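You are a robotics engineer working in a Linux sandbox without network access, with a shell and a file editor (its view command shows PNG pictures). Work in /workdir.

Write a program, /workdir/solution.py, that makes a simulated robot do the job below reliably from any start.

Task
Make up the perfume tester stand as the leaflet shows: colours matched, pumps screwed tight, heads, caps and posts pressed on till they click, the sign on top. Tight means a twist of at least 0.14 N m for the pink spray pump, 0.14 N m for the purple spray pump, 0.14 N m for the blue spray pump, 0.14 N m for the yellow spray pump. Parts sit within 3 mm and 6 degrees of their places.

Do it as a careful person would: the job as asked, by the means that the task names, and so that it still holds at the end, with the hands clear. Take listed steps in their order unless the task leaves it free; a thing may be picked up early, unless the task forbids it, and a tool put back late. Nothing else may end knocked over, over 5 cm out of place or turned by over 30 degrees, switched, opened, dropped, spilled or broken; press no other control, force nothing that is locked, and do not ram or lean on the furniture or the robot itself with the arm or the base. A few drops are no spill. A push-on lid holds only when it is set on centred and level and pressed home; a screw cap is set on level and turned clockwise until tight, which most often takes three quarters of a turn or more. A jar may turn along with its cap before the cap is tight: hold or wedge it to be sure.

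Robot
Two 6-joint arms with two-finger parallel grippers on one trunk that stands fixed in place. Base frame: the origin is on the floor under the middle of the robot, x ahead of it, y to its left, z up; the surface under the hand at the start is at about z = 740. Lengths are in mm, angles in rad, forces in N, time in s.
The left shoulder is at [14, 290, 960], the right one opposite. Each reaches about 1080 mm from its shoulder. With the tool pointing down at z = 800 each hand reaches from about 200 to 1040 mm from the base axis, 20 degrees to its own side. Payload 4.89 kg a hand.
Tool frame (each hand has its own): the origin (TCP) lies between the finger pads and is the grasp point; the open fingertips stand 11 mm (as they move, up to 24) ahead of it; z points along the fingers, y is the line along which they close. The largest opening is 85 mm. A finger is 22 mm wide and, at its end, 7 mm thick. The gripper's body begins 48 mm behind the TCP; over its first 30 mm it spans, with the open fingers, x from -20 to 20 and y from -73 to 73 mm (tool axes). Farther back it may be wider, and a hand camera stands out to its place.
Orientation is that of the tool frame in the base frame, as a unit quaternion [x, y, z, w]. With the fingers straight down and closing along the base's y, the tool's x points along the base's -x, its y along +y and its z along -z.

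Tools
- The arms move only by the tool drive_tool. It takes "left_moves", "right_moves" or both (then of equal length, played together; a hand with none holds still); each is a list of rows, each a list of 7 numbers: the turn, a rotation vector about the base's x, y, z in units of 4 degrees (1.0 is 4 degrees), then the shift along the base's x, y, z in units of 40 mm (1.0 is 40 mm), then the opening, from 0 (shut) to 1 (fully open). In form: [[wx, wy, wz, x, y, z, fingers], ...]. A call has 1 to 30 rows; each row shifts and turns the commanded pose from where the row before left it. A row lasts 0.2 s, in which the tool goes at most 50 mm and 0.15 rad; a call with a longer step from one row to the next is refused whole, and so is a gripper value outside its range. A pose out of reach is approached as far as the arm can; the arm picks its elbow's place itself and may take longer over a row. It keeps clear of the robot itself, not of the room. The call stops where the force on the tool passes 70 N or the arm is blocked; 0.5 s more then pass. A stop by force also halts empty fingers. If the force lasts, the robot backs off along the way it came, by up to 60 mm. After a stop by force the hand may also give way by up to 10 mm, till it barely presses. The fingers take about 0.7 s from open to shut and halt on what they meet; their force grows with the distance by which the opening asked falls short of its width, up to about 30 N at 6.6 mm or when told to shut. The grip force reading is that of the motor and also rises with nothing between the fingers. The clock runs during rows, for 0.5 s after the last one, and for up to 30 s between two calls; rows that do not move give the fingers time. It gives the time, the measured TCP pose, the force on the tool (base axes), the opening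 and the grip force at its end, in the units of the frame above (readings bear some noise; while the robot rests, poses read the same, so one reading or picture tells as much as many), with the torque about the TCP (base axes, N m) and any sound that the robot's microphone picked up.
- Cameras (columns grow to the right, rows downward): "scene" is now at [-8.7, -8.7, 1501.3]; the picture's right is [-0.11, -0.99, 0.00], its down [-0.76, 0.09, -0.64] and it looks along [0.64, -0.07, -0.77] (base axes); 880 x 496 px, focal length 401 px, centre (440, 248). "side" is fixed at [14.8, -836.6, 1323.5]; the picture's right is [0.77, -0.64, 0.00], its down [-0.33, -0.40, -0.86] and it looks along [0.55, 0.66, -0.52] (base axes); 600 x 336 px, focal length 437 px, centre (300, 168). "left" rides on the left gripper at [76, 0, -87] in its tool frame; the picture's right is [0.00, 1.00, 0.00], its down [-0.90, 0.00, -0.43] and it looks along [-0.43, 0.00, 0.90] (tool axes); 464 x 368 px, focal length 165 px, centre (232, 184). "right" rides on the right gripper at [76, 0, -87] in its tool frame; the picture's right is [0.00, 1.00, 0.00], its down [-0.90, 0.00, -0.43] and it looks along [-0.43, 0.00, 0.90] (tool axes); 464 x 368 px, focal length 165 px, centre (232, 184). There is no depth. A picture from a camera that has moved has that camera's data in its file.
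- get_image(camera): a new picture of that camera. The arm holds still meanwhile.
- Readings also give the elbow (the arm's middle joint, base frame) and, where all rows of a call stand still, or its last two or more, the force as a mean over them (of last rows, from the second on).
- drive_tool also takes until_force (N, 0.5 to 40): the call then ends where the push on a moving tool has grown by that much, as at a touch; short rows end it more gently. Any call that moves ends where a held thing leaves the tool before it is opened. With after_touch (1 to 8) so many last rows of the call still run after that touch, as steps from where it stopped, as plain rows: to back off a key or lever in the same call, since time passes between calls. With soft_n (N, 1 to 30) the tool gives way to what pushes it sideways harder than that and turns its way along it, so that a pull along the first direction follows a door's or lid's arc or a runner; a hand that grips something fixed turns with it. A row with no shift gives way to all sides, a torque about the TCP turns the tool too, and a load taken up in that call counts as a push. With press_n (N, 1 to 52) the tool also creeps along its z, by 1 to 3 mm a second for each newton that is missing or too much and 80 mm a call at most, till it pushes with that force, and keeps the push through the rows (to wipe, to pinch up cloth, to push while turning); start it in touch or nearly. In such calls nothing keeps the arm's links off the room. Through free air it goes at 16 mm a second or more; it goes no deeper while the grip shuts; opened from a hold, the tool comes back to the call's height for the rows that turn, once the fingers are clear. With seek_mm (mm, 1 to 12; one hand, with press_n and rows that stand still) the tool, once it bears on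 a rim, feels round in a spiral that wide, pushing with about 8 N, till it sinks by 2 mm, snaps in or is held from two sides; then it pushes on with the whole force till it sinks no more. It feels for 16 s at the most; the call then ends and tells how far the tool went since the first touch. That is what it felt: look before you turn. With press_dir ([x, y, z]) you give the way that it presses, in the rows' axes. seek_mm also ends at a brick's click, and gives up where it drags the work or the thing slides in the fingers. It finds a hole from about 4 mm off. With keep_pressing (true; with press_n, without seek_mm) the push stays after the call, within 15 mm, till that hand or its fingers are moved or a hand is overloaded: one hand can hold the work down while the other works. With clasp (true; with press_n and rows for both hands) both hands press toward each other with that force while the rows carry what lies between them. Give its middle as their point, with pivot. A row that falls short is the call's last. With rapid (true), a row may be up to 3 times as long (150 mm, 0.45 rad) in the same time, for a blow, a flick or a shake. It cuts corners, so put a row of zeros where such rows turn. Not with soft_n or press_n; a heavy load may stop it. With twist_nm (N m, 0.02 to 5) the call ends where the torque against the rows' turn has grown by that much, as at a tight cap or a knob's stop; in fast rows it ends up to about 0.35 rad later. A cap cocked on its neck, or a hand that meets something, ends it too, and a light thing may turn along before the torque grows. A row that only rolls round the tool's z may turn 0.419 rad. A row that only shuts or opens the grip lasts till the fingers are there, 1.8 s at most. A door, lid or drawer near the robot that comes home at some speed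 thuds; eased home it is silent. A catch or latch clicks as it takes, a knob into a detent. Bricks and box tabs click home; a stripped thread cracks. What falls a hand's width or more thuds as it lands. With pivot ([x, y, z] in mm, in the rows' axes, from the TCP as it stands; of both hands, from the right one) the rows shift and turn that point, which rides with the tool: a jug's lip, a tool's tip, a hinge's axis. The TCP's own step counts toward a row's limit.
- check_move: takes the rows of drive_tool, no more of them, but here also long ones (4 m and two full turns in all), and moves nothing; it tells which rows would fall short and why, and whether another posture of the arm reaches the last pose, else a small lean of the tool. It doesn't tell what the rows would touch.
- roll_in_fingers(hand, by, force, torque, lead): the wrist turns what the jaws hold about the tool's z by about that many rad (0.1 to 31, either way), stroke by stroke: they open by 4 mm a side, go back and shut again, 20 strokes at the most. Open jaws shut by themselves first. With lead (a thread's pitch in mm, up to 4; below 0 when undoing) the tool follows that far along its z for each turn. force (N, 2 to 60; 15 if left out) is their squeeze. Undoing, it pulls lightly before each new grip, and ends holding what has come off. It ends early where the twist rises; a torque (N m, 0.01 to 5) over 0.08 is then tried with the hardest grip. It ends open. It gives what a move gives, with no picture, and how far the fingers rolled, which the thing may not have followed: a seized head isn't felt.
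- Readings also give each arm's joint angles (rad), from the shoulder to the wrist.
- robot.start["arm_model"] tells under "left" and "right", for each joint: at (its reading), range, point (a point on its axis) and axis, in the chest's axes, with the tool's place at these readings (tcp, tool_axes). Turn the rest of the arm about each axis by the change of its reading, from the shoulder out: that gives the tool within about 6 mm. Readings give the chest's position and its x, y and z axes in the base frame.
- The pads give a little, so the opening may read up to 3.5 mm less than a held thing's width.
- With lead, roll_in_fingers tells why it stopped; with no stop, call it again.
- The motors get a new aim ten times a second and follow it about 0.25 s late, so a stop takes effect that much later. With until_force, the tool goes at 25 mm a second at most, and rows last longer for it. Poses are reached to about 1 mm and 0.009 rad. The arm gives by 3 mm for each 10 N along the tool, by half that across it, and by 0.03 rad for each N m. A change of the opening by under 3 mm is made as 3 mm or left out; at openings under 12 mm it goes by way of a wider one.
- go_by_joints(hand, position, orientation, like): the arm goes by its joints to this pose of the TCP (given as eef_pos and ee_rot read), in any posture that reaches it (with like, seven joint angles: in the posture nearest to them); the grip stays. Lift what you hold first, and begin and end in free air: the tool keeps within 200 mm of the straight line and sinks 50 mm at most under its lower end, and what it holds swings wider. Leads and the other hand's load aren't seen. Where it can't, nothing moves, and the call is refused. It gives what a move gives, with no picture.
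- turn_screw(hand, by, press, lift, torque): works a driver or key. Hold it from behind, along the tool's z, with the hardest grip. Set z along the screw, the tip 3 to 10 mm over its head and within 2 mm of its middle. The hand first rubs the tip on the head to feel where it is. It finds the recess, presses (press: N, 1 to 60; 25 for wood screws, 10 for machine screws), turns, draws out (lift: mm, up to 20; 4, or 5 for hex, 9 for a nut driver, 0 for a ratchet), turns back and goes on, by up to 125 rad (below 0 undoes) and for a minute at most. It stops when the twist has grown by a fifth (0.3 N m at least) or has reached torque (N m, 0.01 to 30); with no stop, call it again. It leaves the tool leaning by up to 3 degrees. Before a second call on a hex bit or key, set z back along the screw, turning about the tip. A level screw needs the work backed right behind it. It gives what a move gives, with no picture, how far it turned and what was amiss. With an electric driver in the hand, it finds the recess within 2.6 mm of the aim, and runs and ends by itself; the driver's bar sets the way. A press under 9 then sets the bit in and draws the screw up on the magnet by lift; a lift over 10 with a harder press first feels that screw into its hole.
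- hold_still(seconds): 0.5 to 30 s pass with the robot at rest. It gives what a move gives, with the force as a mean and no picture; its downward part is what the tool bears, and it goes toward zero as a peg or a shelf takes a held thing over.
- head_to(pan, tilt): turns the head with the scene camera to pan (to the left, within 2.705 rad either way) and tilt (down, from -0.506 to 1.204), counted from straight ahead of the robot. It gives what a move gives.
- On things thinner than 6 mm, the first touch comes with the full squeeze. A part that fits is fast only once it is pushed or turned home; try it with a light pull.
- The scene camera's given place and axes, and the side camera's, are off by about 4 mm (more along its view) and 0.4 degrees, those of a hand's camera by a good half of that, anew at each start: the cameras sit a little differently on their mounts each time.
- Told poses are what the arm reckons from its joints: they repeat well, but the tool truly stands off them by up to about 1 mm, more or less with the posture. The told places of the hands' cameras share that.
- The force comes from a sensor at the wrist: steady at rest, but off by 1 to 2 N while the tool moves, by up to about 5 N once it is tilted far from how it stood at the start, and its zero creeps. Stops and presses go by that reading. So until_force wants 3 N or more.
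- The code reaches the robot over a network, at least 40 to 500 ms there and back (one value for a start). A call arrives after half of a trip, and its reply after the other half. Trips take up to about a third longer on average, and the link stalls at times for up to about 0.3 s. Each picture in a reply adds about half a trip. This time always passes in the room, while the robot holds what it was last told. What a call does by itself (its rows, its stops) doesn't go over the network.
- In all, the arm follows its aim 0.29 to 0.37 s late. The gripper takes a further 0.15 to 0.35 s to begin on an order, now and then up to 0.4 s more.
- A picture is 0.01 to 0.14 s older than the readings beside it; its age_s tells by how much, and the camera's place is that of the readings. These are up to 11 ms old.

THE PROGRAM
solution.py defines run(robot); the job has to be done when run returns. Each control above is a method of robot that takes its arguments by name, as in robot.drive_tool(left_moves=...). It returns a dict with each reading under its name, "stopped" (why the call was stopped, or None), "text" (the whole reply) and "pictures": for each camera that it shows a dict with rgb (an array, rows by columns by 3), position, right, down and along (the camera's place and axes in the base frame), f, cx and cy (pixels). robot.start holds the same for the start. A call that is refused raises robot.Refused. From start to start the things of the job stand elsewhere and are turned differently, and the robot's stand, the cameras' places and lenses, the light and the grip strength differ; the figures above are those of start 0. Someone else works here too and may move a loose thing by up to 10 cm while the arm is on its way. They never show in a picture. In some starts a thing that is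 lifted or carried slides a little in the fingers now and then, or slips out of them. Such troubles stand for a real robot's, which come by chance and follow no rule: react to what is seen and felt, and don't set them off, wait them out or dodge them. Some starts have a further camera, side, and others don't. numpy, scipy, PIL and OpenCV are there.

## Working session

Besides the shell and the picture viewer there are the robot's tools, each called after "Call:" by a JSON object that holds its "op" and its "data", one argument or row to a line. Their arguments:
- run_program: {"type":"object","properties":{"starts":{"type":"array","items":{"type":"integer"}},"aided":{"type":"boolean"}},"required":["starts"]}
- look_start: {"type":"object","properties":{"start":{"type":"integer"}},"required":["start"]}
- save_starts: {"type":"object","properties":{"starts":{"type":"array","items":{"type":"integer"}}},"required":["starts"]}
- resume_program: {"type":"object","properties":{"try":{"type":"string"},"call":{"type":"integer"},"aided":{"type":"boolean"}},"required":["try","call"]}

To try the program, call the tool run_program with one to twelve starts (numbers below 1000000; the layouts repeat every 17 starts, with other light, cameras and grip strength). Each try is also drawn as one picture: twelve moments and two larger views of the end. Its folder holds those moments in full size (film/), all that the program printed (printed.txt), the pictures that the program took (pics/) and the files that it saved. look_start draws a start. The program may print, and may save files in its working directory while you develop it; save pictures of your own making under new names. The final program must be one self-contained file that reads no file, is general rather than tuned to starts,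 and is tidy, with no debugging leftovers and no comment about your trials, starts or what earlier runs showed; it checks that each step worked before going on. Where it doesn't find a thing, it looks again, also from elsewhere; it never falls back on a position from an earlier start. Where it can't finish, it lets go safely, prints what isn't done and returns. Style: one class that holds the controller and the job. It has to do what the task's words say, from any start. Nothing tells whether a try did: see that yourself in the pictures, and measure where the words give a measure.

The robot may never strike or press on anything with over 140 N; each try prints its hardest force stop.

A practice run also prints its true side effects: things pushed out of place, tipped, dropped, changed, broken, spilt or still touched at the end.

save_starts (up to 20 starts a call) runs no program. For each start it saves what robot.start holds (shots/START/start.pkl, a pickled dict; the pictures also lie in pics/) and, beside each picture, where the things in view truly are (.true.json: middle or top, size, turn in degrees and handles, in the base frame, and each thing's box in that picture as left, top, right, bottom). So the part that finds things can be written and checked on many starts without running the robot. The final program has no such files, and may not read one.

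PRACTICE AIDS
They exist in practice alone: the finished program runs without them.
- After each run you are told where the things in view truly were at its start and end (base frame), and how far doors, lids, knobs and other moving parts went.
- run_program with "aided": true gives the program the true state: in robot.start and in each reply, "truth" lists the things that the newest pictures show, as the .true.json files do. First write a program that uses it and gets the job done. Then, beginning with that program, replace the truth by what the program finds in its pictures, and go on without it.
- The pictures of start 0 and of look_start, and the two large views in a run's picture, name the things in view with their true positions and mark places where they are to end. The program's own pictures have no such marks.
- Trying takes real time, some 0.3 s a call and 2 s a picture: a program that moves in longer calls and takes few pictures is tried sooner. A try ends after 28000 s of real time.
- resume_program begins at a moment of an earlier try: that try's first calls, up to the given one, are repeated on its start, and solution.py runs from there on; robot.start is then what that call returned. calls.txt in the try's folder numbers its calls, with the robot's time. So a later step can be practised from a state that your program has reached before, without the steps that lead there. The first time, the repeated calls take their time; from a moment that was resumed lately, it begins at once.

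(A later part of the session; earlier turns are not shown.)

```bash
cd /workdir && sed -n 420,700p src/c_job.py
```

```text
            return [(view, stand.shape, inv(view.frame @ pose(numbers[:3], numbers[3:6])) @ frame) for view in views]

        numbers, support = fit_edges(scenes, (4, 4, 6, 0.01, 0.01, 0.01, 4, 4, 2, 0.02), (5, 4, 3, 2, 1.5, 1.5))
        if len(views) < 2 or support < 0.6:
            raise RuntimeError("the stand isn't seen clearly")
        hand.twist, hand.sag = hand.twist @ pose(numbers[:3], numbers[3:6]), hand.sag - numbers[8]
        hand.aim = nudged(hand.aim, -UP * numbers[8])
        self.put(stand, nudged(stand.frame, numbers[6:9] * (1, 1, 0), UP * numbers[9]))
        return views

    def read_tags(self, views):
        """Gives each colour the pocket with its tag."""
        votes, tags = 0.0, placed(self.stand.frame, np.c_[TAGS, np.full(len(TAGS), 30)])
        for view in views:
            pixels, inside = lookup(view, placed(inv(view.frame), tags))
            votes += np.array([view.maps[colour][pixels] * inside for colour in COLOURS], float)
        order = max(itertools.permutations(range(len(TAGS))), key=lambda order: np.trace(votes[:, order]))
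        self.pockets = {colour: POCKETS[index] for colour, index in zip(COLOURS, order)}

    def get_bearings(self, shift):
        """Finds the stand, checks the cameras against it, and finds all else."""
        for thing in self.things:
            thing.known, thing.frame = False, None
        for hand in self.hands:
            self.park(hand)
        views = [self.look()]
        self.spot([self.thing("leaflet")], views)
        views += self.survey((shift, shift, 0))
        self.compose(views)
        self.spot([self.stand], views)
        if not self.stand.known:
            raise RuntimeError("the stand isn't found")
        close = [view for hand in self.hands[::-1] for view in self.calibrate(hand)]
        for view in views + close:
            self.align(view)
        self.read_tags(close)
        self.spot_missing(views + close[::3])
        self.border = ConvexHull(self.cloud().data[1:, :2]).equations

    def locate(self, thing):
        """Looks for a thing that isn't where it was: first around its last place, then over the whole table."""
        last = thing.frame
        for shift in (None, (0, 0, 0), (60, 110, 20))[last is None:]:
            views = self.survey(shift) if shift else self.circle_round(last[:3, 3], 960)
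            self.refresh(views, np.inf if shift else 300)
            if thing is not self.stand and not (thing.known and self.examine(thing)):
                self.spot_fallen(thing, views)
            if thing.known:
                return
        thing.frame = last
        raise RuntimeError("it isn't found")

    def fit_on_seat(self, part, views, seat):
        """Fits a part that is thought to be on a seat, at whatever height. Gives None if it isn't there."""
        self.compose(views, [part])
        heights = np.arange(0, SEATING[part.kind].rim + 3, 3)
        starts = [(nudged(seat, UP * height), (0.5, 0.5, 1.5, 0, 0, 0.01), -height / 400) for height in heights]
        starts += [(frame, (1.5, 1.5, 1.5, 0.08, 0.08, 0.01), bonus - 0.08) for frame, _, bonus in starts[1:]]
        fit = self.best_fit(part, views, starts)
        return fit.frame if min(fit.support, fit.merit) > CLEAR + 0.12 else None

    def spot_fallen(self, part, views):
        """Looks for a part on its seat, then lying anyhow. A guess that proves wrong has used up its pixels."""
        frame = self.fit_on_seat(part, views, self.seat_of(part))
        part.upset = frame is None
        if frame is not None:
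            part.frame, part.known, part.mounted = frame, True, True
            return
        for _ in range(3):
            self.spot([part], views)
            if part.known and self.examine(part):
                return

    def examine(self, part):
        """Finds from close by how a part rests, which may be askew. Tells whether it is truly there."""
        shape, middle = part.shape, placed(part.frame, part.shape.middle)[0]
        views = self.circle_round(middle, middle[2] + 125)
        self.compose(views, [part])
        match, frames = matcher(views, shape), [part.frame]
        for rest in spins(24) @ self.rests(part, True)[:, None]:
            rest = nudged(rest, (middle - placed(rest, shape.middle)[:, 0]) * (1, 1, 0))
            frames.append(climb(match, shape, self.upheld(part, rest), self.chance, 4)[0])
        frames += [pose(place) @ spun(np.pi) @ pose(-place) @ frame for frame in frames if abs(frame[2, 2]) < 0.5
                   for place in placed(frame, shape.middle)]
        fit = self.best_fit(part, views, [(frame, spread, bonus + 0.04 * (frame[2, 2] > 0.9)) for frame in frames
                                          for spread, bonus in ((FLAT, 0), ((3, 3, 3, 0.15, 0.15, 0.1), -0.08))])
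        part.frame, part.known = fit.frame, min(fit.support, fit.merit) > CLEAR
        return part.known

    # ------------------------------------------------------------ grasping

    def rate(self, tools, opening, without, hands, drop=0):
        """For each hand and pose, a cost for reach and for room on the way in.

        The table may stop the fingers short of a pose by as much as their load may drop.
        """
        shape, costs = gripper(round(opening)), np.full((len(hands), len(tools)), np.inf)
        usable = np.flatnonzero((tools[:, 2, 2] < 0.1) & (abs(tools[:, 2, 1]) < 0.52))
        usable = usable[bottom_of(shape, tools[usable]) > TABLE + 0.9 - drop]
        gaps = np.full(len(usable), np.inf)
        for back in (0, 20, APPROACH, 70, 100):
            gaps = np.minimum(gaps, self.room(drawn_back(tools[usable], back), shape.skin, without))
            usable, gaps = usable[gaps > 2.5], gaps[gaps > 2.5]
            if not len(usable):
                break
        else:
            both = np.vstack([tools[usable], drawn_back(tools[usable], 100)])
            costs[:, usable] = [self.strain(hand, both, without).reshape(2, -1).max(0) for hand in hands]
            costs[:, usable] += 6 * ramp(gaps, 9, 2.5) + 2 * ramp(gaps, 22, 9) + 8 * abs(tools[usable, 2, 1])
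        return costs + self.daring * self.chance.random(costs.shape)

    def turned(self, part, frames):
        """The poses together with those that look the same for this part."""
        return (np.reshape(frames, (-1, 1, 4, 4)) @ spins(SYMMETRY.get(part.kind, 24))).reshape(-1, 4, 4)

    def plan(self, errands, direct, least=np.inf):
        """The cheapest way to take a part to its seat or, if not direct, to a spare place; None if none costs less.

        Each errand is a part, all of one kind, and the pose that it is taken from.
        """
        best, goals_of = None, self.seat_of if direct else self.spare_places
        errands = [(part, frame, self.turned(part, goals_of(part))) for part, frame in errands]
        for hold, (part, frame, goals) in itertools.product(holds_for(errands[0][0].kind), errands):
            if least < hold.cost + 1 + part.tries or direct and not hold.seats:
                continue
            grasps, opening = self.turned(part, frame) @ hold.tool, hold.width + 8
            costs = self.rate(grasps, opening, [part], self.hands) + [[0.7 * hand.parked] for hand in self.hands]
            costs += hold.cost + part.tries + self.daring * self.chance.random()
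            if costs.min() < least:
                costs += self.rate(goals @ hold.tool, opening, self.column(part), self.hands, DROP).min(1)[:, None]
            if costs.min() < least:
                least, (hand, grasp) = costs.min(), cheapest(costs, self.hands, grasps)
                best = Record(cost=least, direct=direct, part=part, frame=frame, hand=hand, hold=hold, grasp=grasp)
        return best

    def spare_places(self, part):
        """Some poses in which a part could rest on the table, clear of all else and of the edges."""
        rests = self.rests(part, True)[int(part.kind == "pump"):2]
        frames = (pose(self.chance.uniform((500, -400, 0), (850, 400, 0), (300, 3)))
                  @ spun(self.chance.uniform(0, 2 * np.pi, 300)) @ rests[np.arange(300) % len(rests)])
        points = placed(frames, part.shape.skin[::10])
        gaps = np.minimum(self.cloud([part]).query(points)[0], self.inland(points) + 50).min(1)
        return frames[np.argsort(-np.minimum(gaps, 60), kind="stable")[:16]]

    def sight(self, part, hand):
        """Measures a loose part and its neighbours from close by. Tells whether it is still about where it was."""
        view, before = self.look(hand), part.frame
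        self.compose([view], [part])
        coloured = climb(matcher([view], part.shape), part.shape, before[None], self.chance, 3.5)[0]
        fit = self.best_fit(part, [view], [(before, FLAT, 0.1), (coloured, FLAT, 0)])
        part.known = fit.support > 0.3 and fit.colour > -0.35 and fit.support + fit.colour > 0.3
        if part.known:
            part.frame = fit.frame
        self.refresh([view], 130)
        for other in self.neighbours(part, 40):
            self.compose([view], [other])
            self.measure(other, [view], FLAT)
        return part.known and norm(part.frame[:3, 3] - before[:3, 3]) < 10

    def fetch(self, plan):
        """Takes a part as planned, looking twice on the way in, and lifts it."""
        part, hand, hold = plan.part, plan.hand, plan.hold
        hand.opening = hold.width + 8
        self.travel(hand, drawn_back(plan.grasp, 100))
        for legs in ([(90, 10), (30, 5)], [(25, 5), (5, 5), (0, 2)]):
            if not self.sight(part, hand):
                raise RuntimeError("it has moved")
            grasps = part.frame @ spins(SYMMETRY.get(part.kind, 720)) @ hold.tool
            grasp = grasps[np.argmax((grasps[:, :3, :3] * plan.grasp[:3, :3]).sum((1, 2)))]
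            if self.room(drawn_back(grasp, np.arange(0, 90, 15)), self.skin_of(hand), [part]).min() < 1.2:
                raise RuntimeError("something is in the way")
            for back, pace in legs:
                if self.drive(hand, drawn_back(grasp, back), pace=pace, rest=1, until_force=5) and back:
                    self.lose(part)
                    raise RuntimeError("the fingers met something")
        self.set_fingers(hand, 0)
        if not -4 < self.width(hand) - hold.width < 1.5:
            self.lose(part)
            raise RuntimeError("the fingers missed it")
        shift, turn = step_between(np.eye(4), inv(self.tool(hand)) @ grasp)
        hand.load = pose((shift[0], np.median(hand.middles), shift[2]), turn * (0, 1, 0)) @ inv(hold.tool)
        hand.held, hand.origin, part.known = part, self.tool(hand) @ hand.load, False
        hand.grip, hand.goes = self.width(hand), 2 * plan.direct
        self.measure_load(hand, self.look(hand), carried=False)
        hand.middles.append((hand.load @ hold.tool)[1, 3])
        self.drive(hand, nudged(hand.aim, UP * 30), pace=10)

    def measure_load(self, hand, view, carried=True):
        """Finds how the held part sits in the fingers, where it may have slid down. Tells whether that is clear.

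        Sideways it lies in the middle between the pads, which gets better known with each part taken.
        """
        part, pivot = hand.held, view.tool @ pose(UP * 15)
        if self.width(hand) < 2:
            raise RuntimeError("it has slipped out")
        level = unit(np.cross(pivot[:3, 1], UP))
        pivot[:3, :3] = np.transpose([level, pivot[:3, 1], np.cross(level, pivot[:3, 1])])
        shifts = (0.3, 0.3, 0.4) if carried else (1, max(1 / len(hand.middles), 0.3), 0.4)
        starts = [(part.frame, (*shifts, 0.003, 0.003, 0.003), 0.06)]
        starts += [(nudged(part.frame, -UP * slide), (0.3, 0.3, 1.5, 0.003, 0.005, 0.003), -slide / 1000)
                   for slide in range(3, 39 * carried, 3)]
        self.compose([view], [part])
        fit = self.best_fit(part, [view], starts, pivot)
        if fit.support > CLEAR:
            part.frame, hand.load = fit.frame, inv(view.tool) @ fit.frame
        return fit.support > CLEAR or fit.colour > 0.3

    def goal_for(self, hand, goal):
        """The goal, turned as the held part allows so that it is handiest; or None if it can't be reached."""
        goals = self.turned(hand.held, goal)
        costs = self.rate(goals @ inv(hand.load), self.width(hand) + 8, self.column(hand.held), [hand], DROP)
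        return goals[costs.argmin()] if np.isfinite(costs).any() else None

    def release(self, hand):
        """Lets go of what the hand holds, and draws back."""
        if hand.held:
            self.put(hand.held, self.tool(hand) @ hand.load)
        hand.held = None
        if not hand.opening:
            self.set_fingers(hand, round(self.width(hand)) + 9)
        self.drive(hand, drawn_back(hand.aim, APPROACH), pace=15, rest=1)

    def set_down(self, hand):
        """Puts the held part down where it is handy to take anew or, failing that, back where it was."""
        part = hand.held
        goals = [self.goal_for(hand, place) for _ in range(2) for place in self.spare_places(part)]
        goals = [goal for goal in goals if goal is not None][:12] or [hand.origin]
        onward = self.plan([(part, goal) for goal in goals], True)
        goal = onward.frame if onward else goals[0]
        self.travel(hand, nudged(goal, UP * 60) @ inv(hand.load))
        self.measure_load(hand, self.look(hand))
        for height, pace in ((50, 10), (10, 5), (-12, 1.5)):
            if self.drive(hand, nudged(goal, UP * height) @ inv(hand.load), pace=pace, until_force=4):
                break
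        self.release(hand)
        part.frame, part.upset = goal, True

    def ways_out(self, part):
        """The shifts along which a part is free to slide to where it has more room, the best first."""
        points = placed(part.frame, part.shape.skin[::len(part.shape.skin) // 60])
        shifts = (spun(self.chance.random()) @ spins(24))[:, None, :3, 0] * np.geomspace(12, 120, 8)[:, None]
        moved = points + shifts[:, :, None]
        struck = np.any([within(placed(inv(thing.frame), moved.reshape(-1, 3)), thing.shape.bodies, -2)
                         for thing in self.around([part])], 0).reshape(moved.shape[:3]).any(2)
        room = np.minimum(self.cloud([part]).query(moved)[0], np.minimum(self.inland(moved) + 50, 35)).mean(2)
        free = struck.cumsum(1) == 0
        return shifts[free][np.argsort((norm(shifts, axis=2) / 15 - room)[free])]

    def plan_shove(self, part):
        """A hand, the pose of its shut fingers behind a part, and the shift that pushes the part into the open."""
        points = placed(part.frame, part.shape.skin)
        middle, bottom = points.mean(0), points[:, 2].min()
        stances = np.array([pose((0, aside, bottom - middle[2] + 3 + abs(lean) / 6)) @ spin @ pitched(180 + lean)
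                            for aside in (0, 8, -8) for spin in spins(4) for lean in range(-40, 41, 20)])
        for shift in self.ways_out(part)[:80]:
            frame = pose(middle, UP * np.arctan2(shift[1], shift[0]))
            along, across, _ = placed(inv(frame), points).T
            tools = drawn_back(frame @ pose((along[abs(across) < 16].min() - 20, 0, 0)) @ stances, fingertip(0))
            costs, shift = self.rate(tools, 0, [], self.hands), shift + 10 * unit(shift)
            for share in np.linspace(1, 0, int(norm(shift) / 15), endpoint=False):
                if (usable := np.isfinite(costs).any(0)).any():
                    costs[:, usable] += self.rate(nudged(tools[usable], shift * share), 0, [part], self.hands)
            if np.isfinite(costs).any():
                return *cheapest(costs, self.hands, tools), shift
        raise RuntimeError("there is no way to take it")

    def shove(self, part):
        """Gently pushes a part that can't be taken where it lies. It is to be looked for afterwards."""
        hand, tool, shift = self.plan_shove(part)
        hand.opening = 0
        self.travel(hand, drawn_back(tool, 100))
        self.lose(part)
        if not self.drive(hand, tool, pace=5, rest=1, until_force=5):
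            self.drive(hand, nudged(tool, shift), pace=4, rest=1, until_force=5)
            self.drive(hand, nudged(hand.aim, -5 * unit(shift)), pace=5)
        self.drive(hand, drawn_back(hand.aim, APPROACH), pace=15, rest=1)

    # ------------------------------------------------------------ assembling

    def sight_seat(self, view, part):
        """Measures the stand, and what a part goes on to, from close by. Gives the part's seat."""
```

```bash
cd /workdir && sed -n 700,940p src/c_job.py
```

```text
        """Measures the stand, and what a part goes on to, from close by. Gives the part's seat."""
        self.compose([view], [self.stand])
        fit = self.best_fit(self.stand, [view], [
            (self.stand.frame @ pose((x, y, 0)), (1.5, 1.5, 0, 0, 0, 0.005), -0.1 * bool(x or y))
            for x, y in ((0, 0), (3, 0), (-3, 0), (0, 3), (0, -3))])
        if fit.support < CLEAR:
            self.stand.known = False
            raise RuntimeError("the stand isn't where it was")
        self.put(self.stand, fit.frame)
        kinds = {"pump": ["bottle"], "head": ["pump"], "cap": ["pump", "head"]}.get(part.kind, [])
        below, seat = [self.thing(kind, part.colour) for kind in kinds], self.seat_of(part)
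        self.compose([view], below)
        change, support = fit_body([view], below, (0.6, 0.6, 0, 0, 0, 0), pose(seat[:3, 3]))
        if below and support < 0.3 and not part.mounted:
            self.lose(below[-1])
            raise RuntimeError(f"the {below[-1].kind} isn't there")
        return change @ seat if support > 0.35 else seat

    def height(self, hand, seat):
        """How high the held part is over a seat."""
        return (self.tool(hand) @ hand.load - seat)[2, 3]

    def lower(self, hand, seat):
        """Lowers the held part toward a seat until it rests on something. Gives its height over the seat."""
        seating, start = SEATING[hand.held.kind], self.height(hand, seat)
        near = seating.rim + 3
        legs = [(start - 4, 4, 4), (near, 4, seating.feel)] if start > near + 8 else [(near, 4, 4)]
        for height, pace, force in legs + [(seating.rest - 4, 1.2, seating.feel)]:
            if self.drive(hand, nudged(seat, UP * height) @ inv(hand.load), pace=pace, rest=1, until_force=force):
                break
        return self.height(hand, seat)

    def feel_in(self, hand, seat):
        """Lowers the held part into a seat. Where it stops on the rim, it is lifted and tried a little to the side."""
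        seating, heights = SEATING[hand.held.kind], []
        shifts = TAPS * seating.spacing + 0.3 * min(self.daring, 1) * self.chance.uniform(-1, 1, 3) * (1, 1, 0)
        for shift in shifts:
            heights.append(self.lower(hand, seat @ pose(shift)))
            if not seating.inside < heights[-1] < seating.rim + 6:
                break
            self.drive(hand, nudged(hand.aim, UP * (seating.rim + 7 - heights[-1])))
        else:
            heights.append(self.lower(hand, seat @ pose(shifts[np.argmin(heights)])))
        if heights[-1] > max(seating.inside, seating.rest + 5):
            raise RuntimeError("it doesn't go in")
        return heights[-1]

    def insert(self, hand, seat):
        """Sets the held part on its seat, pushes it on if it is to click, and lets go."""
        part, seating = hand.held, SEATING[hand.held.kind]
        spin, self.clicked = inv(self.seat_of(part)) @ seat, False
        hand.goes -= 1
        self.travel(hand, nudged(seat, UP * (seating.gap + 10)) @ inv(hand.load))
        for last in (False, True):
            view = self.look(hand)
            if not self.measure_load(hand, view) or abs(self.width(hand) - hand.grip) > 3:
                raise RuntimeError("it sits askew in the fingers")
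            seat = self.sight_seat(view, part) @ spin
            if not last:
                self.drive(hand, nudged(seat, UP * seating.gap) @ inv(hand.load), rest=1)
        height = self.feel_in(hand, seat)
        if seating.push:
            self.push(hand, height + 1, seating.push)
        part.mounted, part.upset = True, False
        part.fast = part.pressed = self.clicked if seating.push else part.kind != "pump"
        self.release(hand)
        part.frame = nudged(self.seat_of(part) @ spin, UP * seating.rest * (not part.fast))

    def push(self, hand, depth, force):
        """Pushes down until it clicks, the force is reached or the depth is used up. Tells whether it clicked."""
        start = hand.aim
        for step in np.arange(3, depth + force / 2.3, 3):
            if self.clicked or self.reading[hand.name + "_ft_force"][2] > force:
                break
            self.drive(hand, nudged(start, UP * -step), pace=1)
        self.drive(hand, nudged(hand.aim, UP * max(self.tool(hand)[2, 3] - hand.aim[2, 3], 0)))
        return self.clicked

    def proud(self, part):
        """How high a mounted part stands over its seat."""
        return (part.frame - self.seat_of(part))[2, 3]

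    def inspect(self, part, hand):
        """Looks at a mounted part and notes its height. Gives its seat, and whether the part is seen there."""
        view = self.look(hand)
        seat = self.sight_seat(view, part)
        if (frame := self.fit_on_seat(part, [view], seat)) is not None:
            part.frame = at_height(self.seat_of(part), frame[2, 3])
        return seat, frame is not None

    def from_above(self, part, tips, opening):
        """Brings a hand over a mounted part. Gives the hand, and its pose with the tips that high over the seat."""
        holds = spins(24) @ pose(UP * (tips + fingertip(opening))) @ DOWN
        frame = at_height(self.seat_of(part), part.frame[2, 3])
        costs = self.rate(frame @ holds, opening, self.column(part), self.hands)
        if np.isinf(costs).all():
            raise RuntimeError("there is no room over it")
        hand, hold = cheapest(costs + [[2 * hand.parked] for hand in self.hands], self.hands, holds)
        hand.opening = opening
        self.travel(hand, drawn_back(frame @ hold, APPROACH))
        tool = self.inspect(part, hand)[0] @ hold
        self.drive(hand, drawn_back(tool, APPROACH - 15 + self.proud(part)), pace=10, rest=1)
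        return hand, tool

    def press(self, part):
        """Presses a part home with the shut fingertips, which also feel whether it is there and how high it stands.

        One that is down but silent after two full presses is home, too. One that stays high is to be set on anew.
        """
        seating, self.clicked = SEATING[part.kind], False
        hand, tool = self.from_above(part, part.shape.corners[:, 2].max(), 0)
        for back, pace in ((max(self.proud(part), seating.rest) + 5, 5), (-8, 1.2)):
            if self.drive(hand, drawn_back(tool, back), pace=pace, until_force=5):
                break
        if (self.tool(hand) - tool)[2, 3] < -4:
            self.lose(part)
            raise RuntimeError("it isn't on its seat")
        self.push(hand, 8, 50 if seating.push else 15)
        height = (self.tool(hand) - tool)[2, 3]
        part.frame, part.mounted = nudged(self.seat_of(part), UP * height), height < 4
        part.fast, part.pressed = part.mounted and (self.clicked or part.pressed or not seating.push), part.mounted
        self.drive(hand, drawn_back(tool, APPROACH + height), pace=15, rest=1)

    def screw(self, pump):
        """Turns a pump down until the twist is well over what counts as tight, and checks that it sits low."""
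        hand, tool = self.from_above(pump, 4, 42)
        if self.drive(hand, drawn_back(tool, max(self.proud(pump), 0)), pace=4, rest=1, until_force=6):
            raise RuntimeError("the fingers met something")
        self.set_fingers(hand, 0)
        if abs(self.width(hand) - 28.5) > 3:
            self.lose(pump)
            raise RuntimeError("the fingers missed it")
        for _ in range(5):
            self.reading = self.robot.roll_in_fingers(hand=hand.name, by=8, force=30, torque=TWIST, lead=3)
            if tight := "torque asked" in (self.reading["stopped"] or ""):
                pump.frame = self.seat_of(pump)
                break
        hand.aim = self.tool(hand)
        self.set_fingers(hand, 44)
        self.release(hand)
        self.inspect(pump, hand)
        pump.fast = tight and self.proud(pump) < 3.5

    def finish(self, part, hand):
        """Makes a mounted part fast, unless the hand that is still over it has done so and sees it at home."""
        if not (part.fast and hand and self.inspect(part, hand)[1] and self.proud(part) < 3.5):
            (self.screw if part.kind == "pump" else self.press)(part)
        if not part.fast:
            raise RuntimeError("it isn't fast yet")
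        part.frame, part.done = self.seat_of(part), True

    def advance(self, part, plan):
        """Takes a part on from the state that it is in. What else is taken or held is put down out of the way."""
        if not self.stand.known:
            return self.locate(self.stand)
        if plan:
            self.fetch(plan)
        hand = next((hand for hand in self.hands if hand.held), None)
        if hand:
            seat = self.goal_for(hand, self.seat_of(part)) if hand.held is part and hand.goes else None
            if seat is None:
                return self.set_down(hand)
            self.insert(hand, seat)
        elif not part.known:
            return self.locate(part)
        elif not part.mounted:
            return self.shove(part)
        self.finish(part, hand)

    def choose(self, parts):
        """The part to work on next and, if something is to be taken, the plan for that.

        A part goes straight to its seat or, if that is awkward, by way of a spare place. If it can't be taken at
        all, a neighbour is moved aside.
        """
        begun = list(filter(self.holder, parts)) + [part for part in parts if part.mounted or not part.known]
        if begun or not self.stand.known or any(hand.held for hand in self.hands):
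            return (begun + parts)[0], None
        errands = [(part, part.frame) for part in parts]
        if plan := self.plan(errands, True):
            relay = not plan.part.upset and self.plan([(plan.part, plan.frame)], False, plan.cost - 7)
            return plan.part, relay or plan
        if plan := self.plan(errands, False):
            return plan.part, plan
        part = min(parts, key=lambda part: part.tries)
        others = [] if part.upset and part.tries % 3 else self.neighbours(part, 70)
        plans = (self.plan([(other, other.frame)], False) for other in others)
        return part, next(filter(None, plans), None)

    def recover(self):
        """After a trouble: notes a lost load, and opens and draws back the empty hands."""
        for hand in self.hands:
            hand.aim = self.tool(hand)
            if hand.held:
                self.drive(hand, rest=3)
            if hand.held and self.width(hand) < 2:
                hand.held.frame = hand.aim @ hand.load
                self.lose(hand.held)
                hand.held = None
            if not (hand.parked or hand.held):
                self.release(hand)

    def attempt(self, name, action, *arguments):
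        """Does something, and gets clear again if it goes wrong. Tells whether it went well."""
        try:
            action(*arguments)
            return True
        except (RuntimeError, self.robot.Refused) as trouble:
            print(f"{name}: {trouble}")
        for _ in range(2):
            with contextlib.suppress(RuntimeError, self.robot.Refused):
                self.recover()
                break
        return False

    def undone(self):
        return [part for kind in SEATING for part in self.all_of(kind) if not part.done]

    def due(self):
        """The parts of the leaflet's first unfinished step that are still worth a try."""
        undone = self.undone()
        return [part for part in undone if part.kind == undone[0].kind and part.tries < TRIES]

    def run(self):
        ready = any(self.attempt("the table", self.get_bearings, shift) for shift in (0, 20, -20))
        while ready and (parts := self.due()):
            self.daring = min(part.tries for part in parts) / 2
            part, plan = self.choose(parts)
            self.attempt(part.name, self.advance, part, plan)
            part.tries += 1
        for hand in self.hands:
            if hand.held:
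                self.attempt(hand.held.name, self.set_down, hand)
            self.attempt("the hands", self.park, hand)
        left = ", ".join(part.name for part in self.undone())
        print(f"Not done: {left}" if left else "The stand is made up.")


def run(robot):
    Job(robot).run()
```

```bash
cd /workdir && cat src/b_sight.py; cat src/d_dev.py; cat dev/inject.py; cat lg.py
```

```text
from a_geometry import *
# ---------------------------------------------------------------- pictures

HUES = {  # ranges of hue and of saturation, with the table taken as grey
    "pink": [(327, 361, 0.24, 1.1)], "purple": [(247, 293, 0.22, 1.1)], "blue": [(196, 230, 0.24, 1.1)],
    "yellow": [(41, 55, 0.3, 1.1), (31, 50, 0.6, 1.1)], "wood": [(15, 31, 0.22, 1.1)], "pale": [(30, 42, 0.25, 0.66)]}
EVIDENCE, SIZE = 60, 0.015
SHOWS = {"tag": COLOURS, "print": (*HUES, "white", "table")}


def view_of(picture):
    rgb, axes = picture["rgb"], np.transpose([picture[axis] for axis in ("right", "down", "along")])
    told = pose(picture["position"], Rotation.from_matrix(axes).as_rotvec())
    return Record(rgb=rgb, size=np.array(rgb.shape[1::-1]), told=told, frame=told, focal=picture["f"],
                  centre=np.array([picture["cx"], picture["cy"]]) - 0.5,
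                  hand_depth=np.full(rgb.shape[:2], np.inf, "f4"))


def pixel_of(view, points):
    """Where points, given in the camera's frame, lie in the picture."""
    return points[..., :2] / np.maximum(points[..., 2:], 1) * view.focal + view.centre


def lookup(view, points):
    """The nearest pixels of points in the camera's frame, and whether they are in the picture."""
    pixels = np.rint(pixel_of(view, points)).astype(int)
    kept = np.clip(pixels, 3, view.size - 4)
    return (kept[..., 1], kept[..., 0]), (kept == pixels).all(-1) & (points[..., 2] > 20)


def rays_of(view, columns, rows):
    columns, rows = np.broadcast_arrays(columns - view.centre[0], rows - view.centre[1])
    return np.stack([columns / view.focal, rows / view.focal, np.ones(rows.shape)], -1)


def on_level(view, rays, z):
    rays = rays @ view.frame[:3, :3].T
    return view.frame[:3, 3] + rays * ((z - view.frame[2, 3]) / np.minimum(rays[..., 2], -1e-3))[..., None]


def depth_of(rays, body, frame, grow=0.0):
    """The depth at which rays from the camera enter a body posed in the camera's frame; inf on a miss."""
    normals = body.normals @ frame[:3, :3].T
    slope = np.tensordot(normals, rays, (1, -1))
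    reach = (body.offsets + grow + normals @ frame[:3, 3]).reshape((-1,) + (1,) * (slope.ndim - 1))
    depth = reach / np.where(abs(slope) < 1e-9, 1e-9, slope)
    enter, leave = np.where(slope < 0, depth, 0).max(0), np.where(slope < 0, np.inf, depth).min(0)
    return np.where((0 < enter) & (enter < leave), enter, np.inf)


def wipe(view):
    view.depth = view.hand_depth.copy()
    view.spent = {stuff: np.zeros(view.depth.shape, bool) for stuff in SHOWS["print"]}


def draw(view, shape, frame):
    """Enters a known thing in a view: it hides what lies behind it, and its colours are accounted for."""
    frame = inv(view.frame) @ frame
    for body in shape.bodies:
        corners = placed(frame, body.corners)
        pixels = pixel_of(view, corners)
        low, high = np.clip([pixels.min(0) - 3, pixels.max(0) + 5], 0, view.size).astype(int)
        if corners[:, 2].max() < 1 or (low == high).any():
            continue
        window = np.s_[low[1]:high[1], low[0]:high[0]]
        depth = depth_of(rays_of(view, np.arange(low[0], high[0]), np.arange(low[1], high[1])[:, None]), body, frame)
        view.depth[window] = np.minimum(view.depth[window], depth)
        covered = cv2.dilate(np.isfinite(depth).astype(np.uint8), np.ones((5, 5))) > 0
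        for stuff in SHOWS.get(body.stuff, [body.stuff] if body.stuff else []):
            view.spent[stuff][window] |= covered


def table_colour(view):
    """The colour of the bare table in front of the robot, or None if too little of it is in view."""
    rows, columns = np.mgrid[:view.size[1]:3, :view.size[0]:3]
    rgb, spot = view.rgb[::3, ::3].astype(float), on_level(view, rays_of(view, columns, rows), TABLE)
    value = rgb.max(2)
    bare = (np.isinf(view.depth[::3, ::3]) & (abs(spot[..., :2] - (750, 0)) < (290, 620)).all(2)
            & (rgb.min(2) > 0.72 * value))
    if bare.sum() < 300:
        return None
    return np.median(rgb[bare & (abs(np.log((value + 1) / np.percentile(value[bare] + 1, 30))) < 0.3)], 0)


def sort_colours(view, grey):
    """For each stuff, a map of how well the pixels fit it, from -100 to 100."""
    rgb = cv2.GaussianBlur(view.rgb.astype("f4"), (0, 0), 0.6) / grey.astype("f4")
    hue, saturation, value = cv2.split(cv2.cvtColor(rgb, cv2.COLOR_RGB2HSV))
    maps = {stuff: ramp(value, 0.25, 0.45) * np.max([
        ramp(abs((hue - (low + high) / 2 + 180) % 360 - 180) - (high - low) / 2, 2, -2)
        * ramp(saturation - least, -0.08, 0.08) * ramp(saturation - most, 0.05, -0.05)
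        for low, high, least, most in ranges], 0) for stuff, ranges in HUES.items()}
    around = cv2.medianBlur(np.uint8(np.clip(value, 0.9, 1.3) * 100), 25) / 100
    maps["white"] = cv2.dilate(ramp(value / around, 1.1, 1.4) * ramp(saturation, 0.32, 0.2), np.ones((3, 3)))
    maps["tag"] = np.max([maps[colour] for colour in COLOURS], 0)
    maps["table"] = ramp(value, 1.7, 1.4) * ramp(saturation, 0.26, 0.16)
    paper = ramp(value, 1.45, 1.8) * ramp(saturation, 0.26, 0.16)
    ink = ramp(cv2.morphologyEx(value, cv2.MORPH_BLACKHAT, np.ones((7, 7))) / (value + 0.1), 0.15, 0.3)
    paper = cv2.morphologyEx(paper, cv2.MORPH_CLOSE, np.ones((15, 15)))
    maps["print"] = paper * ramp(cv2.blur(ink * paper, (61, 61)), 0.005, 0.02)
    view.maps = {stuff: np.int8(200 * chance - 100) for stuff, chance in maps.items()}


def unspent(view, stuff):
    return np.where(np.any([view.spent[one] for one in SHOWS.get(stuff, [stuff])], 0), 0, view.maps[stuff])


def matcher(views, shape, drawn=False):
    """A function that tells for poses how well the views' colours fit the shape (-1 to 1), and the share seen."""
    stuffs, index = np.unique(shape.stuffs, return_inverse=True)
    maps = [np.array([view.maps[stuff] if drawn else unspent(view, stuff) for stuff in stuffs]) for view in views]
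    glimpse = 0.02 * norm(shape.facing, axis=1).sum()

    def match(frames):
        agree, seen, whole = np.zeros((3, len(frames)))
        for view, fits in zip(views, maps):
            local = inv(view.frame) @ frames
            near = np.flatnonzero(local[:, 2, 3] > norm(local[:, :2, 3], axis=1) / 2 - 100)
            points = placed(local[near], shape.points)
            facing = shape.facing @ local[near, :3, :3].transpose(0, 2, 1)
            area = np.maximum(-np.einsum("nij,nij->ni", points, facing), 0)
            area *= view.focal ** 2 / np.maximum(np.einsum("nij,nij->ni", points, points), 90 ** 2) ** 1.5
            pixels, inside = lookup(view, points)
            whole[near] += area.sum(1)
            area *= inside & (points[..., 2] < view.depth[pixels] + 3)
            agree[near] += (area * fits[(index, *pixels)]).sum(1) / 100
            seen[near] += area.sum(1)
        return agree / (seen + 0.08 * whole + glimpse), seen / (whole + glimpse)

    return match


def guesses_for(views, shape, rests, chance, count=6000):
    """Poses in which a shape rests in one of the given ways with a point of it on a pixel of that point's colour."""
    guesses, count = [np.empty((0, 4, 4))], count // len(views)
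    for view, stuff in itertools.product(views, sorted(set(shape.stuffs) - {"white"})):
        fitting = cv2.erode(np.uint8(unspent(view, stuff) > 30), np.ones((2, 2)))
        rows, columns = np.nonzero(fitting & np.isinf(view.hand_depth))
        if len(rows):
            pick = chance.integers(len(rows), size=count)
            frames = spun(chance.uniform(0, 2 * np.pi, count)) @ rests[chance.integers(len(rests), size=count)]
            point = placed(frames, chance.choice(shape.points[shape.stuffs == stuff], count)[:, None])[:, 0]
            seen_at = on_level(view, rays_of(view, columns[pick], rows[pick]), point[:, 2])
            guesses.append(nudged(frames, seen_at - point))
    return chance.permutation(np.vstack(guesses))


def climb(match, shape, frames, chance, stride):
    """Shakes the best of some poses on their level, ever more gently; gives the best pose and its match."""
    radius = norm(shape.corners[:, :2], axis=1).max() + np.ptp(shape.corners[:, 2]) / 4
    score = match(frames)[0]
    while True:
        order = np.argsort(-score)[:400]
        rivals = np.tril(norm(frames[order, None, :3, 3] - frames[order, :3, 3], axis=2) < 30, -1).sum(1)
        order = order[rivals < (5 if stride > 2 else 24)][:24]
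        frames, score = frames[order], score[order]
        if stride < 0.7:
            return frames[0], score[0]
        shake = chance.normal(0, stride, (240, 3))
        more = nudged(frames[np.arange(240) % len(frames)], shake * (1, 1, 0), shake * UP * 1.5 / radius)
        frames, score, stride = np.vstack([frames, more]), np.r_[score, match(more)[0]], stride * 0.65


def edges_in(view, shape, frame):
    """The bits of a shape's edges that show with the shape so posed in the camera's frame.

    A flat face that is seen nearly edge-on can't be told from its shadow, so its far edges are left out.
    """
    edges = shape.edges
    towards = unit(inv(frame)[:3, 3] - edges[:, 0])
    first, second = (towards * edges[:, 2]).sum(1), (towards * edges[:, 3]).sum(1)
    sharp = (edges[:, 2] * edges[:, 3]).sum(1) < 0.5
    edges = edges[np.where(sharp, np.maximum(first, second) > 0.15, first * second < 0)]
    points = placed(frame, edges[:, 0])
    pixels, shown = lookup(view, points)
    shown &= points[:, 2] < cv2.erode(view.depth, np.ones((3, 3)))[pixels] + 4
    for body in shape.bodies:
        shown &= depth_of(points, body, frame, -0.15) > 1
    return edges[shown]


def trace_edges(view, shape, frame, reach):
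    """Looks across each shown bit of edge for the picture's own edge, up to about reach pixels off."""
    edges = edges_in(view, shape, frame)
    if not len(edges):
        return None
    pixels = pixel_of(view, placed(frame, edges[:, 0]))
    run = pixel_of(view, placed(frame, edges[:, 0] + edges[:, 1])) - pixels
    across, steps = unit(run)[:, ::-1] * (1, -1), np.arange(-reach - 1.5, reach + 1.6, 0.5)
    grid = (pixels[:, None, None] + steps[:, None, None] * across[:, None, None]
            + np.array([[-1], [0], [1]]) * unit(run)[:, None, None]).reshape(len(edges), -1, 2).astype("f4")
    profile = cv2.remap(view.rgb.astype("f4"), grid, None, cv2.INTER_CUBIC, borderMode=cv2.BORDER_REPLICATE)
    profile = profile.reshape(len(edges), -1, 3, 3).mean(2) @ [[0.33, 0.8, 0.4], [0.33, -0.8, 0.4], [0.33, 0, -0.8]]
    rise = norm(profile[:, 4:] - profile[:, :-4], axis=2)
    before, middle, after, steps = rise[:, :-2], rise[:, 1:-1], rise[:, 2:], steps[3:-3]
    merit = np.sqrt(middle) * (middle >= before) * (middle > after) * np.exp(-0.5 * (steps / reach) ** 2)
    best = np.arange(len(edges)), merit.argmax(1)
    offset = steps[best[1]] + 0.25 * (before - after)[best] / np.minimum((before - 2 * middle + after)[best], -1e-6)
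    length, found = np.minimum(norm(run, axis=1), 3) / 3, merit[best] > 0
    return Record(points=edges[:, 0], pixels=pixels + across * (offset * found)[:, None], across=across, length=length,
                  weight=length * found * ramp(middle[best], 5, 20))


def fit_edges(scenes, spread, reaches=(4, 3, 2, 1.5, 1.5)):
    """Finds the numbers, expected within spread of zero, for which the models' edges lie on the pictures'.

    scenes(numbers) lists (view, shape, pose in the camera's frame). Also gives the share of edge confirmed.
    As the errors along an outline go together, each outline counts as a few measurements only.
    """
    stiffness, numbers = np.diag((0.5 / np.maximum(spread, 1e-4)) ** 2), np.zeros(len(spread))
    for reach in reaches:
        traces = [trace_edges(*scene, reach) for scene in scenes(numbers)]
        if not any(traces):
            return numbers, 0.0

        def misses(trial):
            return np.concatenate([((pixel_of(view, placed(frame, trace.points)) - trace.pixels) * trace.across).sum(1)
                                   for (view, _, frame), trace in zip(scenes(trial), traces) if trace])

        weight, length = np.hstack([(trace.weight, trace.length) for trace in traces if trace])
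        worth = weight * min(EVIDENCE * sum(map(bool, traces)) / length.sum(), 1)
        start = miss = misses(numbers)
        slope = np.transpose([(misses(numbers + step) - start) / 1e-5 for step in 1e-5 * np.eye(len(spread))])
        for _ in range(5):
            pull = slope.T * worth / (1 + (4 * miss / reach) ** 2) ** 1.5
            step = -np.linalg.solve(pull @ slope + stiffness, pull @ start + stiffness @ numbers)
            miss = start + slope @ step
        numbers = numbers + step
    return numbers, weight[abs(miss) < 0.7].sum() / (length.sum() + 1)


def fit_body(views, things, spread, pivot):
    """The change of pose that fits things, as one body, to the views' edges, and the share of edge confirmed.

    The spread tells how far they may shift along and turn about the pivot's axes. Their apparent size is a poor
    measure of their distance, so it is left free.
    """
    def change(numbers):
        return pivot @ pose(numbers[:3], numbers[3:6]) @ inv(pivot)

    def scenes(numbers):
        moved = change(numbers)
        cameras = [nudged(view.frame, (view.frame - pivot)[:3, 3] * numbers[6]) for view in views]
        return [(view, thing.shape, inv(camera) @ moved @ thing.frame)
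                for view, camera in zip(views, cameras) for thing in things]

    numbers, support = fit_edges(scenes, (*spread, SIZE))
    return change(numbers), support
import time as _time, traceback as _tb, pickle as _pk, os as _os, re as _re
np.set_printoptions(precision=2, suppress=True, linewidth=250)
def _s(a):
    if isinstance(a, Record):
        if hasattr(a, 'hold'): return f"plan({a.part.name} {a.hand.name} {'' if a.direct else 'RELAY '}cost={a.cost:.1f} w={a.hold.width} lean={np.degrees(np.arctan2(-a.hold.tool[0,2],-a.hold.tool[2,2])):.0f} at={_s(a.grasp)})"
        if hasattr(a, 'rgb'): return f"v{getattr(a,'n','')}"
        return getattr(a, 'name', 'rec')
    if isinstance(a, np.ndarray) and a.shape == (4, 4): return f"{a[:3,3]}z{a[:3,2]}y{np.degrees(np.arctan2(-a[0,1],a[1,1])):.1f}"
    if isinstance(a, np.ndarray): return str(a) if a.size < 12 else f"arr{a.shape}"
    if isinstance(a, (list, tuple)): return '[' + ','.join(_s(b) for b in a[:6]) + (f'..{len(a)}' if len(a) > 6 else '') + ']'
    if isinstance(a, float): return f"{a:.2f}"
    return str(a)
_L = Record(depth=0, n=0, calls=0, f=None, job=None, views=[])
def _log(*a):
    print(f"{_L.job.reading['time_s']:6.1f} #{_L.calls}", ' ' * _L.depth + ' '.join(str(b) for b in a), file=_L.f, flush=True)
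class _Robot:
    def __init__(s, r): s.r = r; s.start = r.start; s.Refused = r.Refused
    def __getattr__(s, name):
        def call(**k):
            r = getattr(s.r, name)(**k); _L.calls += 1
            if name not in ('get_image', 'check_move'):
                h = k.get('hand') or ('left' if 'left_moves' in k else 'right'); rows = k.get(h + '_moves', [])
                known = ('time_s', 'left_', 'right_', 'chest', 'head pan')
                t = [l for l in r['text'].split('\n') if l and not l.startswith(known)]
                _log('>', name[:5], h[0], len(rows), {a: b for a, b in k.items() if 'moves' not in a and a != 'hand'} or '', r[h + '_eef_pos'], 'F', r[h + '_ft_force'], 'Tz', r[h + '_wrist_torque'][2], 'w', r[h + '_gripper_width'], r[h + '_finger_force'], t or '')
            elif r.get('truth'): _L.truth = r['truth']
            return r
        return call
def _overlay(v, items, name):
    a = cv2.resize(v.rgb[..., ::-1].copy(), None, fx=2, fy=2, interpolation=cv2.INTER_CUBIC)
    for sh, T in items:
        C = inv(v.frame) @ T; e = edges_in(v, sh, C)
        for q in (pixel_of(v, placed(C, e[:, 0])) + .5) * 2 - .5: cv2.circle(a, tuple(int(u) for u in np.round(q)), 0, (0, 255, 0), -1)
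    cv2.imwrite(name, a, [cv2.IMWRITE_JPEG_QUALITY, 88])
def _flush(job):
    for v, held in _L.views[-1:]:
        if v.hand:
            w = copy.copy(v); wipe(w); items = [(t.shape, t.frame) for t in job.around()]
            if held and v.hand.held is held: items.append((held.shape, v.tool @ v.hand.load))
            for it in items: draw(w, *it)
            _overlay(w, items, f'v/{v.n:03d}.jpg')
    _L.views = []
def _trace(name, after=None, quiet=False):
    f = getattr(Job, name)
    def g(self, *a, **k):
        t = _time.process_time(); pre = after(self, a, None, None) if after else None
        if not quiet: _log(name, ' '.join(_s(b) for b in a))
        _L.depth += 1
        try: r = f(self, *a, **k)
        except Exception as e:
            _L.depth -= 1; _log('!!', name, repr(e)); raise
        _L.depth -= 1
        if quiet: _log(name, ' '.join(_s(b) for b in a), '->', _s(r), after(self, a, r, pre) if after else '', f'{_time.process_time()-t:.1f}s')
        return r
    setattr(Job, name, g)
def _d(A, B): s, w = step_between(A, B); return f"d{s} r{np.degrees(w)}"
for _n in ('get_bearings', 'locate', 'fetch', 'insert', 'release', 'press', 'screw', 'advance', 'recover', 'park', 'from_above', 'set_down', 'lose', 'shove', 'spot_fallen'):
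    if hasattr(Job, _n): _trace(_n)
for _n in ('search', 'push', 'lower', 'sight', 'plan_shove'):
    if hasattr(Job, _n): _trace(_n, quiet=True)
def _fr(s, a, r, pre): return a[0].frame if pre is None else _d(pre, a[0].frame) + ' ' + _s(a[0].frame)
_trace('measure', _fr, True); _trace('examine', _fr, True)
def _wrap(name, text):
    f = getattr(Job, name)
    def g(self, *a, **k):
        r = f(self, *a, **k); _log(name, text(self, a, r)); return r
    setattr(Job, name, g)
_wrap('best_fit', lambda s, a, r: f"{a[0].name} {_s(a[1])} sup {r.support:.2f} col {r.colour:.2f} {_d(a[2][0][0], r.frame)}")
_fit_body = fit_body
def fit_body(views, things, spread, pivot):
    r = _fit_body(views, things, spread, pivot)
    if things and spread[0] == 0.6: _log('below', things[0].name, f'sup {r[1]:.2f}')
    return r
_wrap('sight_seat', lambda s, a, r: f"{a[1].name} {(r - s.seat_of(a[1]))[:3, 3]}")
_wrap('inspect', lambda s, a, r: f"{a[0].name} {r[1]} h {s.proud(a[0]):.2f}")
_trace('calibrate', lambda s, a, r, pre: 0 if pre is None else f"{_d(np.eye(4), a[0].twist)} sag {a[0].sag:.2f} {_s(s.stand.frame)}", True)
_look, _drive = Job.look, Job.drive
def _look2(self, hand=None):
    v = _look(self, hand); v.n = _L.n; _L.n += 1; _log('look', v.n)
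    _L.views.append((v, hand and hand.held))
    _pk.dump(dict(png=cv2.imencode('.png', v.rgb)[1], told=v.told, frame=v.frame, focal=v.focal, centre=v.centre, hand=hand and hand.name, tool=hand and v.tool, width=hand and self.width(hand), held=hand and hand.held and [t is hand.held for t in self.things].index(True), load=hand and hand.load, grey=np.median(self.greys[hand.name if hand else 'scene'] or [np.full(3, 90.0)], 0), things=[(t.kind, t.colour, t.frame, t.known, t.mounted) for t in self.things], truth=getattr(_L, 'truth', None)), open(f'v/{v.n:03d}.pkl', 'wb'))
    return v
def _drive2(self, *a, **k):
    _flush(self); return _drive(self, *a, **k)
Job.look, Job.drive = _look2, _drive2
def run(robot):
    _os.makedirs('v', exist_ok=True); _L.f = open('log.txt', 'w'); t0 = _time.time()
    job = _L.job = Job(_Robot(robot))
    try: job.run()
    except Exception: _log(_tb.format_exc()); print(_tb.format_exc()[-600:])
    _log('END real', round(_time.time() - t0), 'cpu', round(_time.process_time()))
_rng = np.random.default_rng()
_cross0, _drive3, _locate0 = Job.cross, Job.drive, Job.locate
KINDS = ('head', 'cap', 'post', 'sign'); TRIES = 16
_D = open('drops.txt', 'w')
def _note(*a):
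    _log('DROP', *a); print(*a, file=_D, flush=True)
def _cross(self, hand, target):
    global CARRY
    CARRY = int(15 if not hand.held or hand.held.kind in ('sign', 'post') or getattr(hand.held, 'dropped', 0) else _rng.choice([15, 26]))
    return _cross0(self, hand, target)
def _drive4(self, hand, *T, **k):
    part = hand.held
    if not (part and len(T) > 3 and not getattr(part, 'dropped', 0) and part.kind in KINDS):
        return _drive3(self, hand, *T, **k)
    part.dropped = 1; _flush(self)
    P, F = [hand.aim] + list(T), [hand.aim]
    for A, B in zip(P, P[1:]):
        d, w = step_between(A, B); n = int(np.ceil(max(norm(d) / k['pace'], norm(w) / .14, 1e-3))); F += [nudged(A, d * u, w * u) for u in np.arange(1, n + 1) / n]
    at = int(_rng.integers(1, len(F) - 1)); F = F[:at + 4]; rows = []; wide = min(1, (self.width(hand) + 14) / 85)
    for i, (A, B) in enumerate(zip(F, F[1:])):
        d, w = step_between(A, B); rows.append(np.r_[np.degrees(w) / 4, d / 40, wide * (i >= at)].tolist())
    while rows:
        n = len(rows) % 30 or 30
        self.reading = self.robot.drive_tool(**{hand.name + '_moves': rows[:n]}); rows = rows[n:]
    G = F[min(at + 1, len(F) - 1)] @ hand.load; part.fell = placed(G, part.shape.middle)[0]
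    part.note = f"{part.name} pace {k['pace']} at {at} {part.fell.round()} low {bottom_of(part.shape, G) - TABLE:.0f} inland {self.inland(part.fell):.0f} up {G[2,2]:.2f}"
    hand.aim = self.tool(hand); self.put(part, hand.aim @ hand.load); self.lose(part); hand.held = None; hand.opening = round(wide * 85)
    raise RuntimeError('let go on purpose')
def _locate(self, thing):
    note = thing.__dict__.pop('note', None)
    try: _locate0(self, thing)
    except RuntimeError as e:
        _note(note or thing.name, 'NOT FOUND', e); thing.misses = getattr(thing, 'misses', 0) + 1
        if "isn't found" in str(e):
            order = list(SEATING)
            for t in self.undone():
                if t is thing or (t.colour and t.colour == thing.colour) or (thing.kind == 'post' and t.kind == 'sign'): t.done = True
            self.gone = getattr(self, 'gone', []) + [thing]
        raise
    if note:
        m = placed(thing.frame, thing.shape.middle)[0]
        _note(note, '->', m.round(), 'moved', round(norm((m - thing.fell)[:2])), 'z', thing.frame[:3, 2].round(2), 'mounted' * thing.mounted)
        P = placed(thing.frame, thing.shape.skin); S = placed(self.stand.frame, self.stand.shape.skin); d, i = cKDTree(S[:, :2]).query(P[:, :2]); k = d.argmin()
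        if thing.kind != 'sign' and not thing.mounted and 10 < d[k] < 130 and _rng.random() < .6:
            shift = np.r_[S[i[k], :2] - P[k, :2], 0]; Q = P[::20] + shift * np.linspace(0, 1, 12)[:, None, None]
            if self.cloud([thing, self.stand]).query(Q)[0].min() > 8:
                self.ways_out = lambda part: [shift]; _note(thing.name, 'to the wall', shift.round())
                try: self.shove(thing)
                finally: del self.ways_out
_holder0 = Job.holder
Job.holder = lambda self, part: _holder0(self, part) or any(part is t for t in getattr(self, 'gone', []))
Job.cross, Job.drive, Job.locate = _cross, _drive4, _locate
import sys,re
# lg.py run from to [drop-regex]
run,a,b=sys.argv[1],int(sys.argv[2]),int(sys.argv[3]); drop=sys.argv[4] if len(sys.argv)>4 else '^$'; keep=sys.argv[5] if len(sys.argv)>5 else '.'
for l in open(f'/workdir/runs/{run}/log.txt'):
    m=re.match(r'\s*[\d.]+ #(\d+)\s+(.*)',l)
    if not m:
        print(l.rstrip()); continue
    if not a<=int(m[1])<=b: continue
    t=m[2]
    t=re.sub(r'"(left|right) joints allow[^"]*"(, )?','',t).replace(' []','')
    t=re.sub(r'stopped in row (\d+) \(\w+ hand\): the force on the tool changed by as much as was asked[^\'"]*',r'TOUCH\1',t)
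    t=re.sub(r'z\[ ?-?0\. +-?0\. +-?1\. *\]','',t); t=re.sub(r' +',' ',t).replace('[ ','[').replace(' ]',']'); t=re.sub(r' \d+\.\ds$','',t)
    t=re.sub(r"'stops so far[^']*'(, )?",'',t).replace(' []','').replace("'s line, as far along as the tool got",'')
    t=t.replace("'until_force': ",'uf').replace('> drive','>'); t=re.sub(r' Tz -?0\.0\d?','',t); t=re.sub(r'(\d)\.(?=[ \]])',r'\1',t); t=re.sub(r'\[v\d+,v\d+,[^\]]*\]','[vs]',t)
    if re.search(drop,t) or not re.search(keep,t): continue
    print(m[1],t[:230])
```

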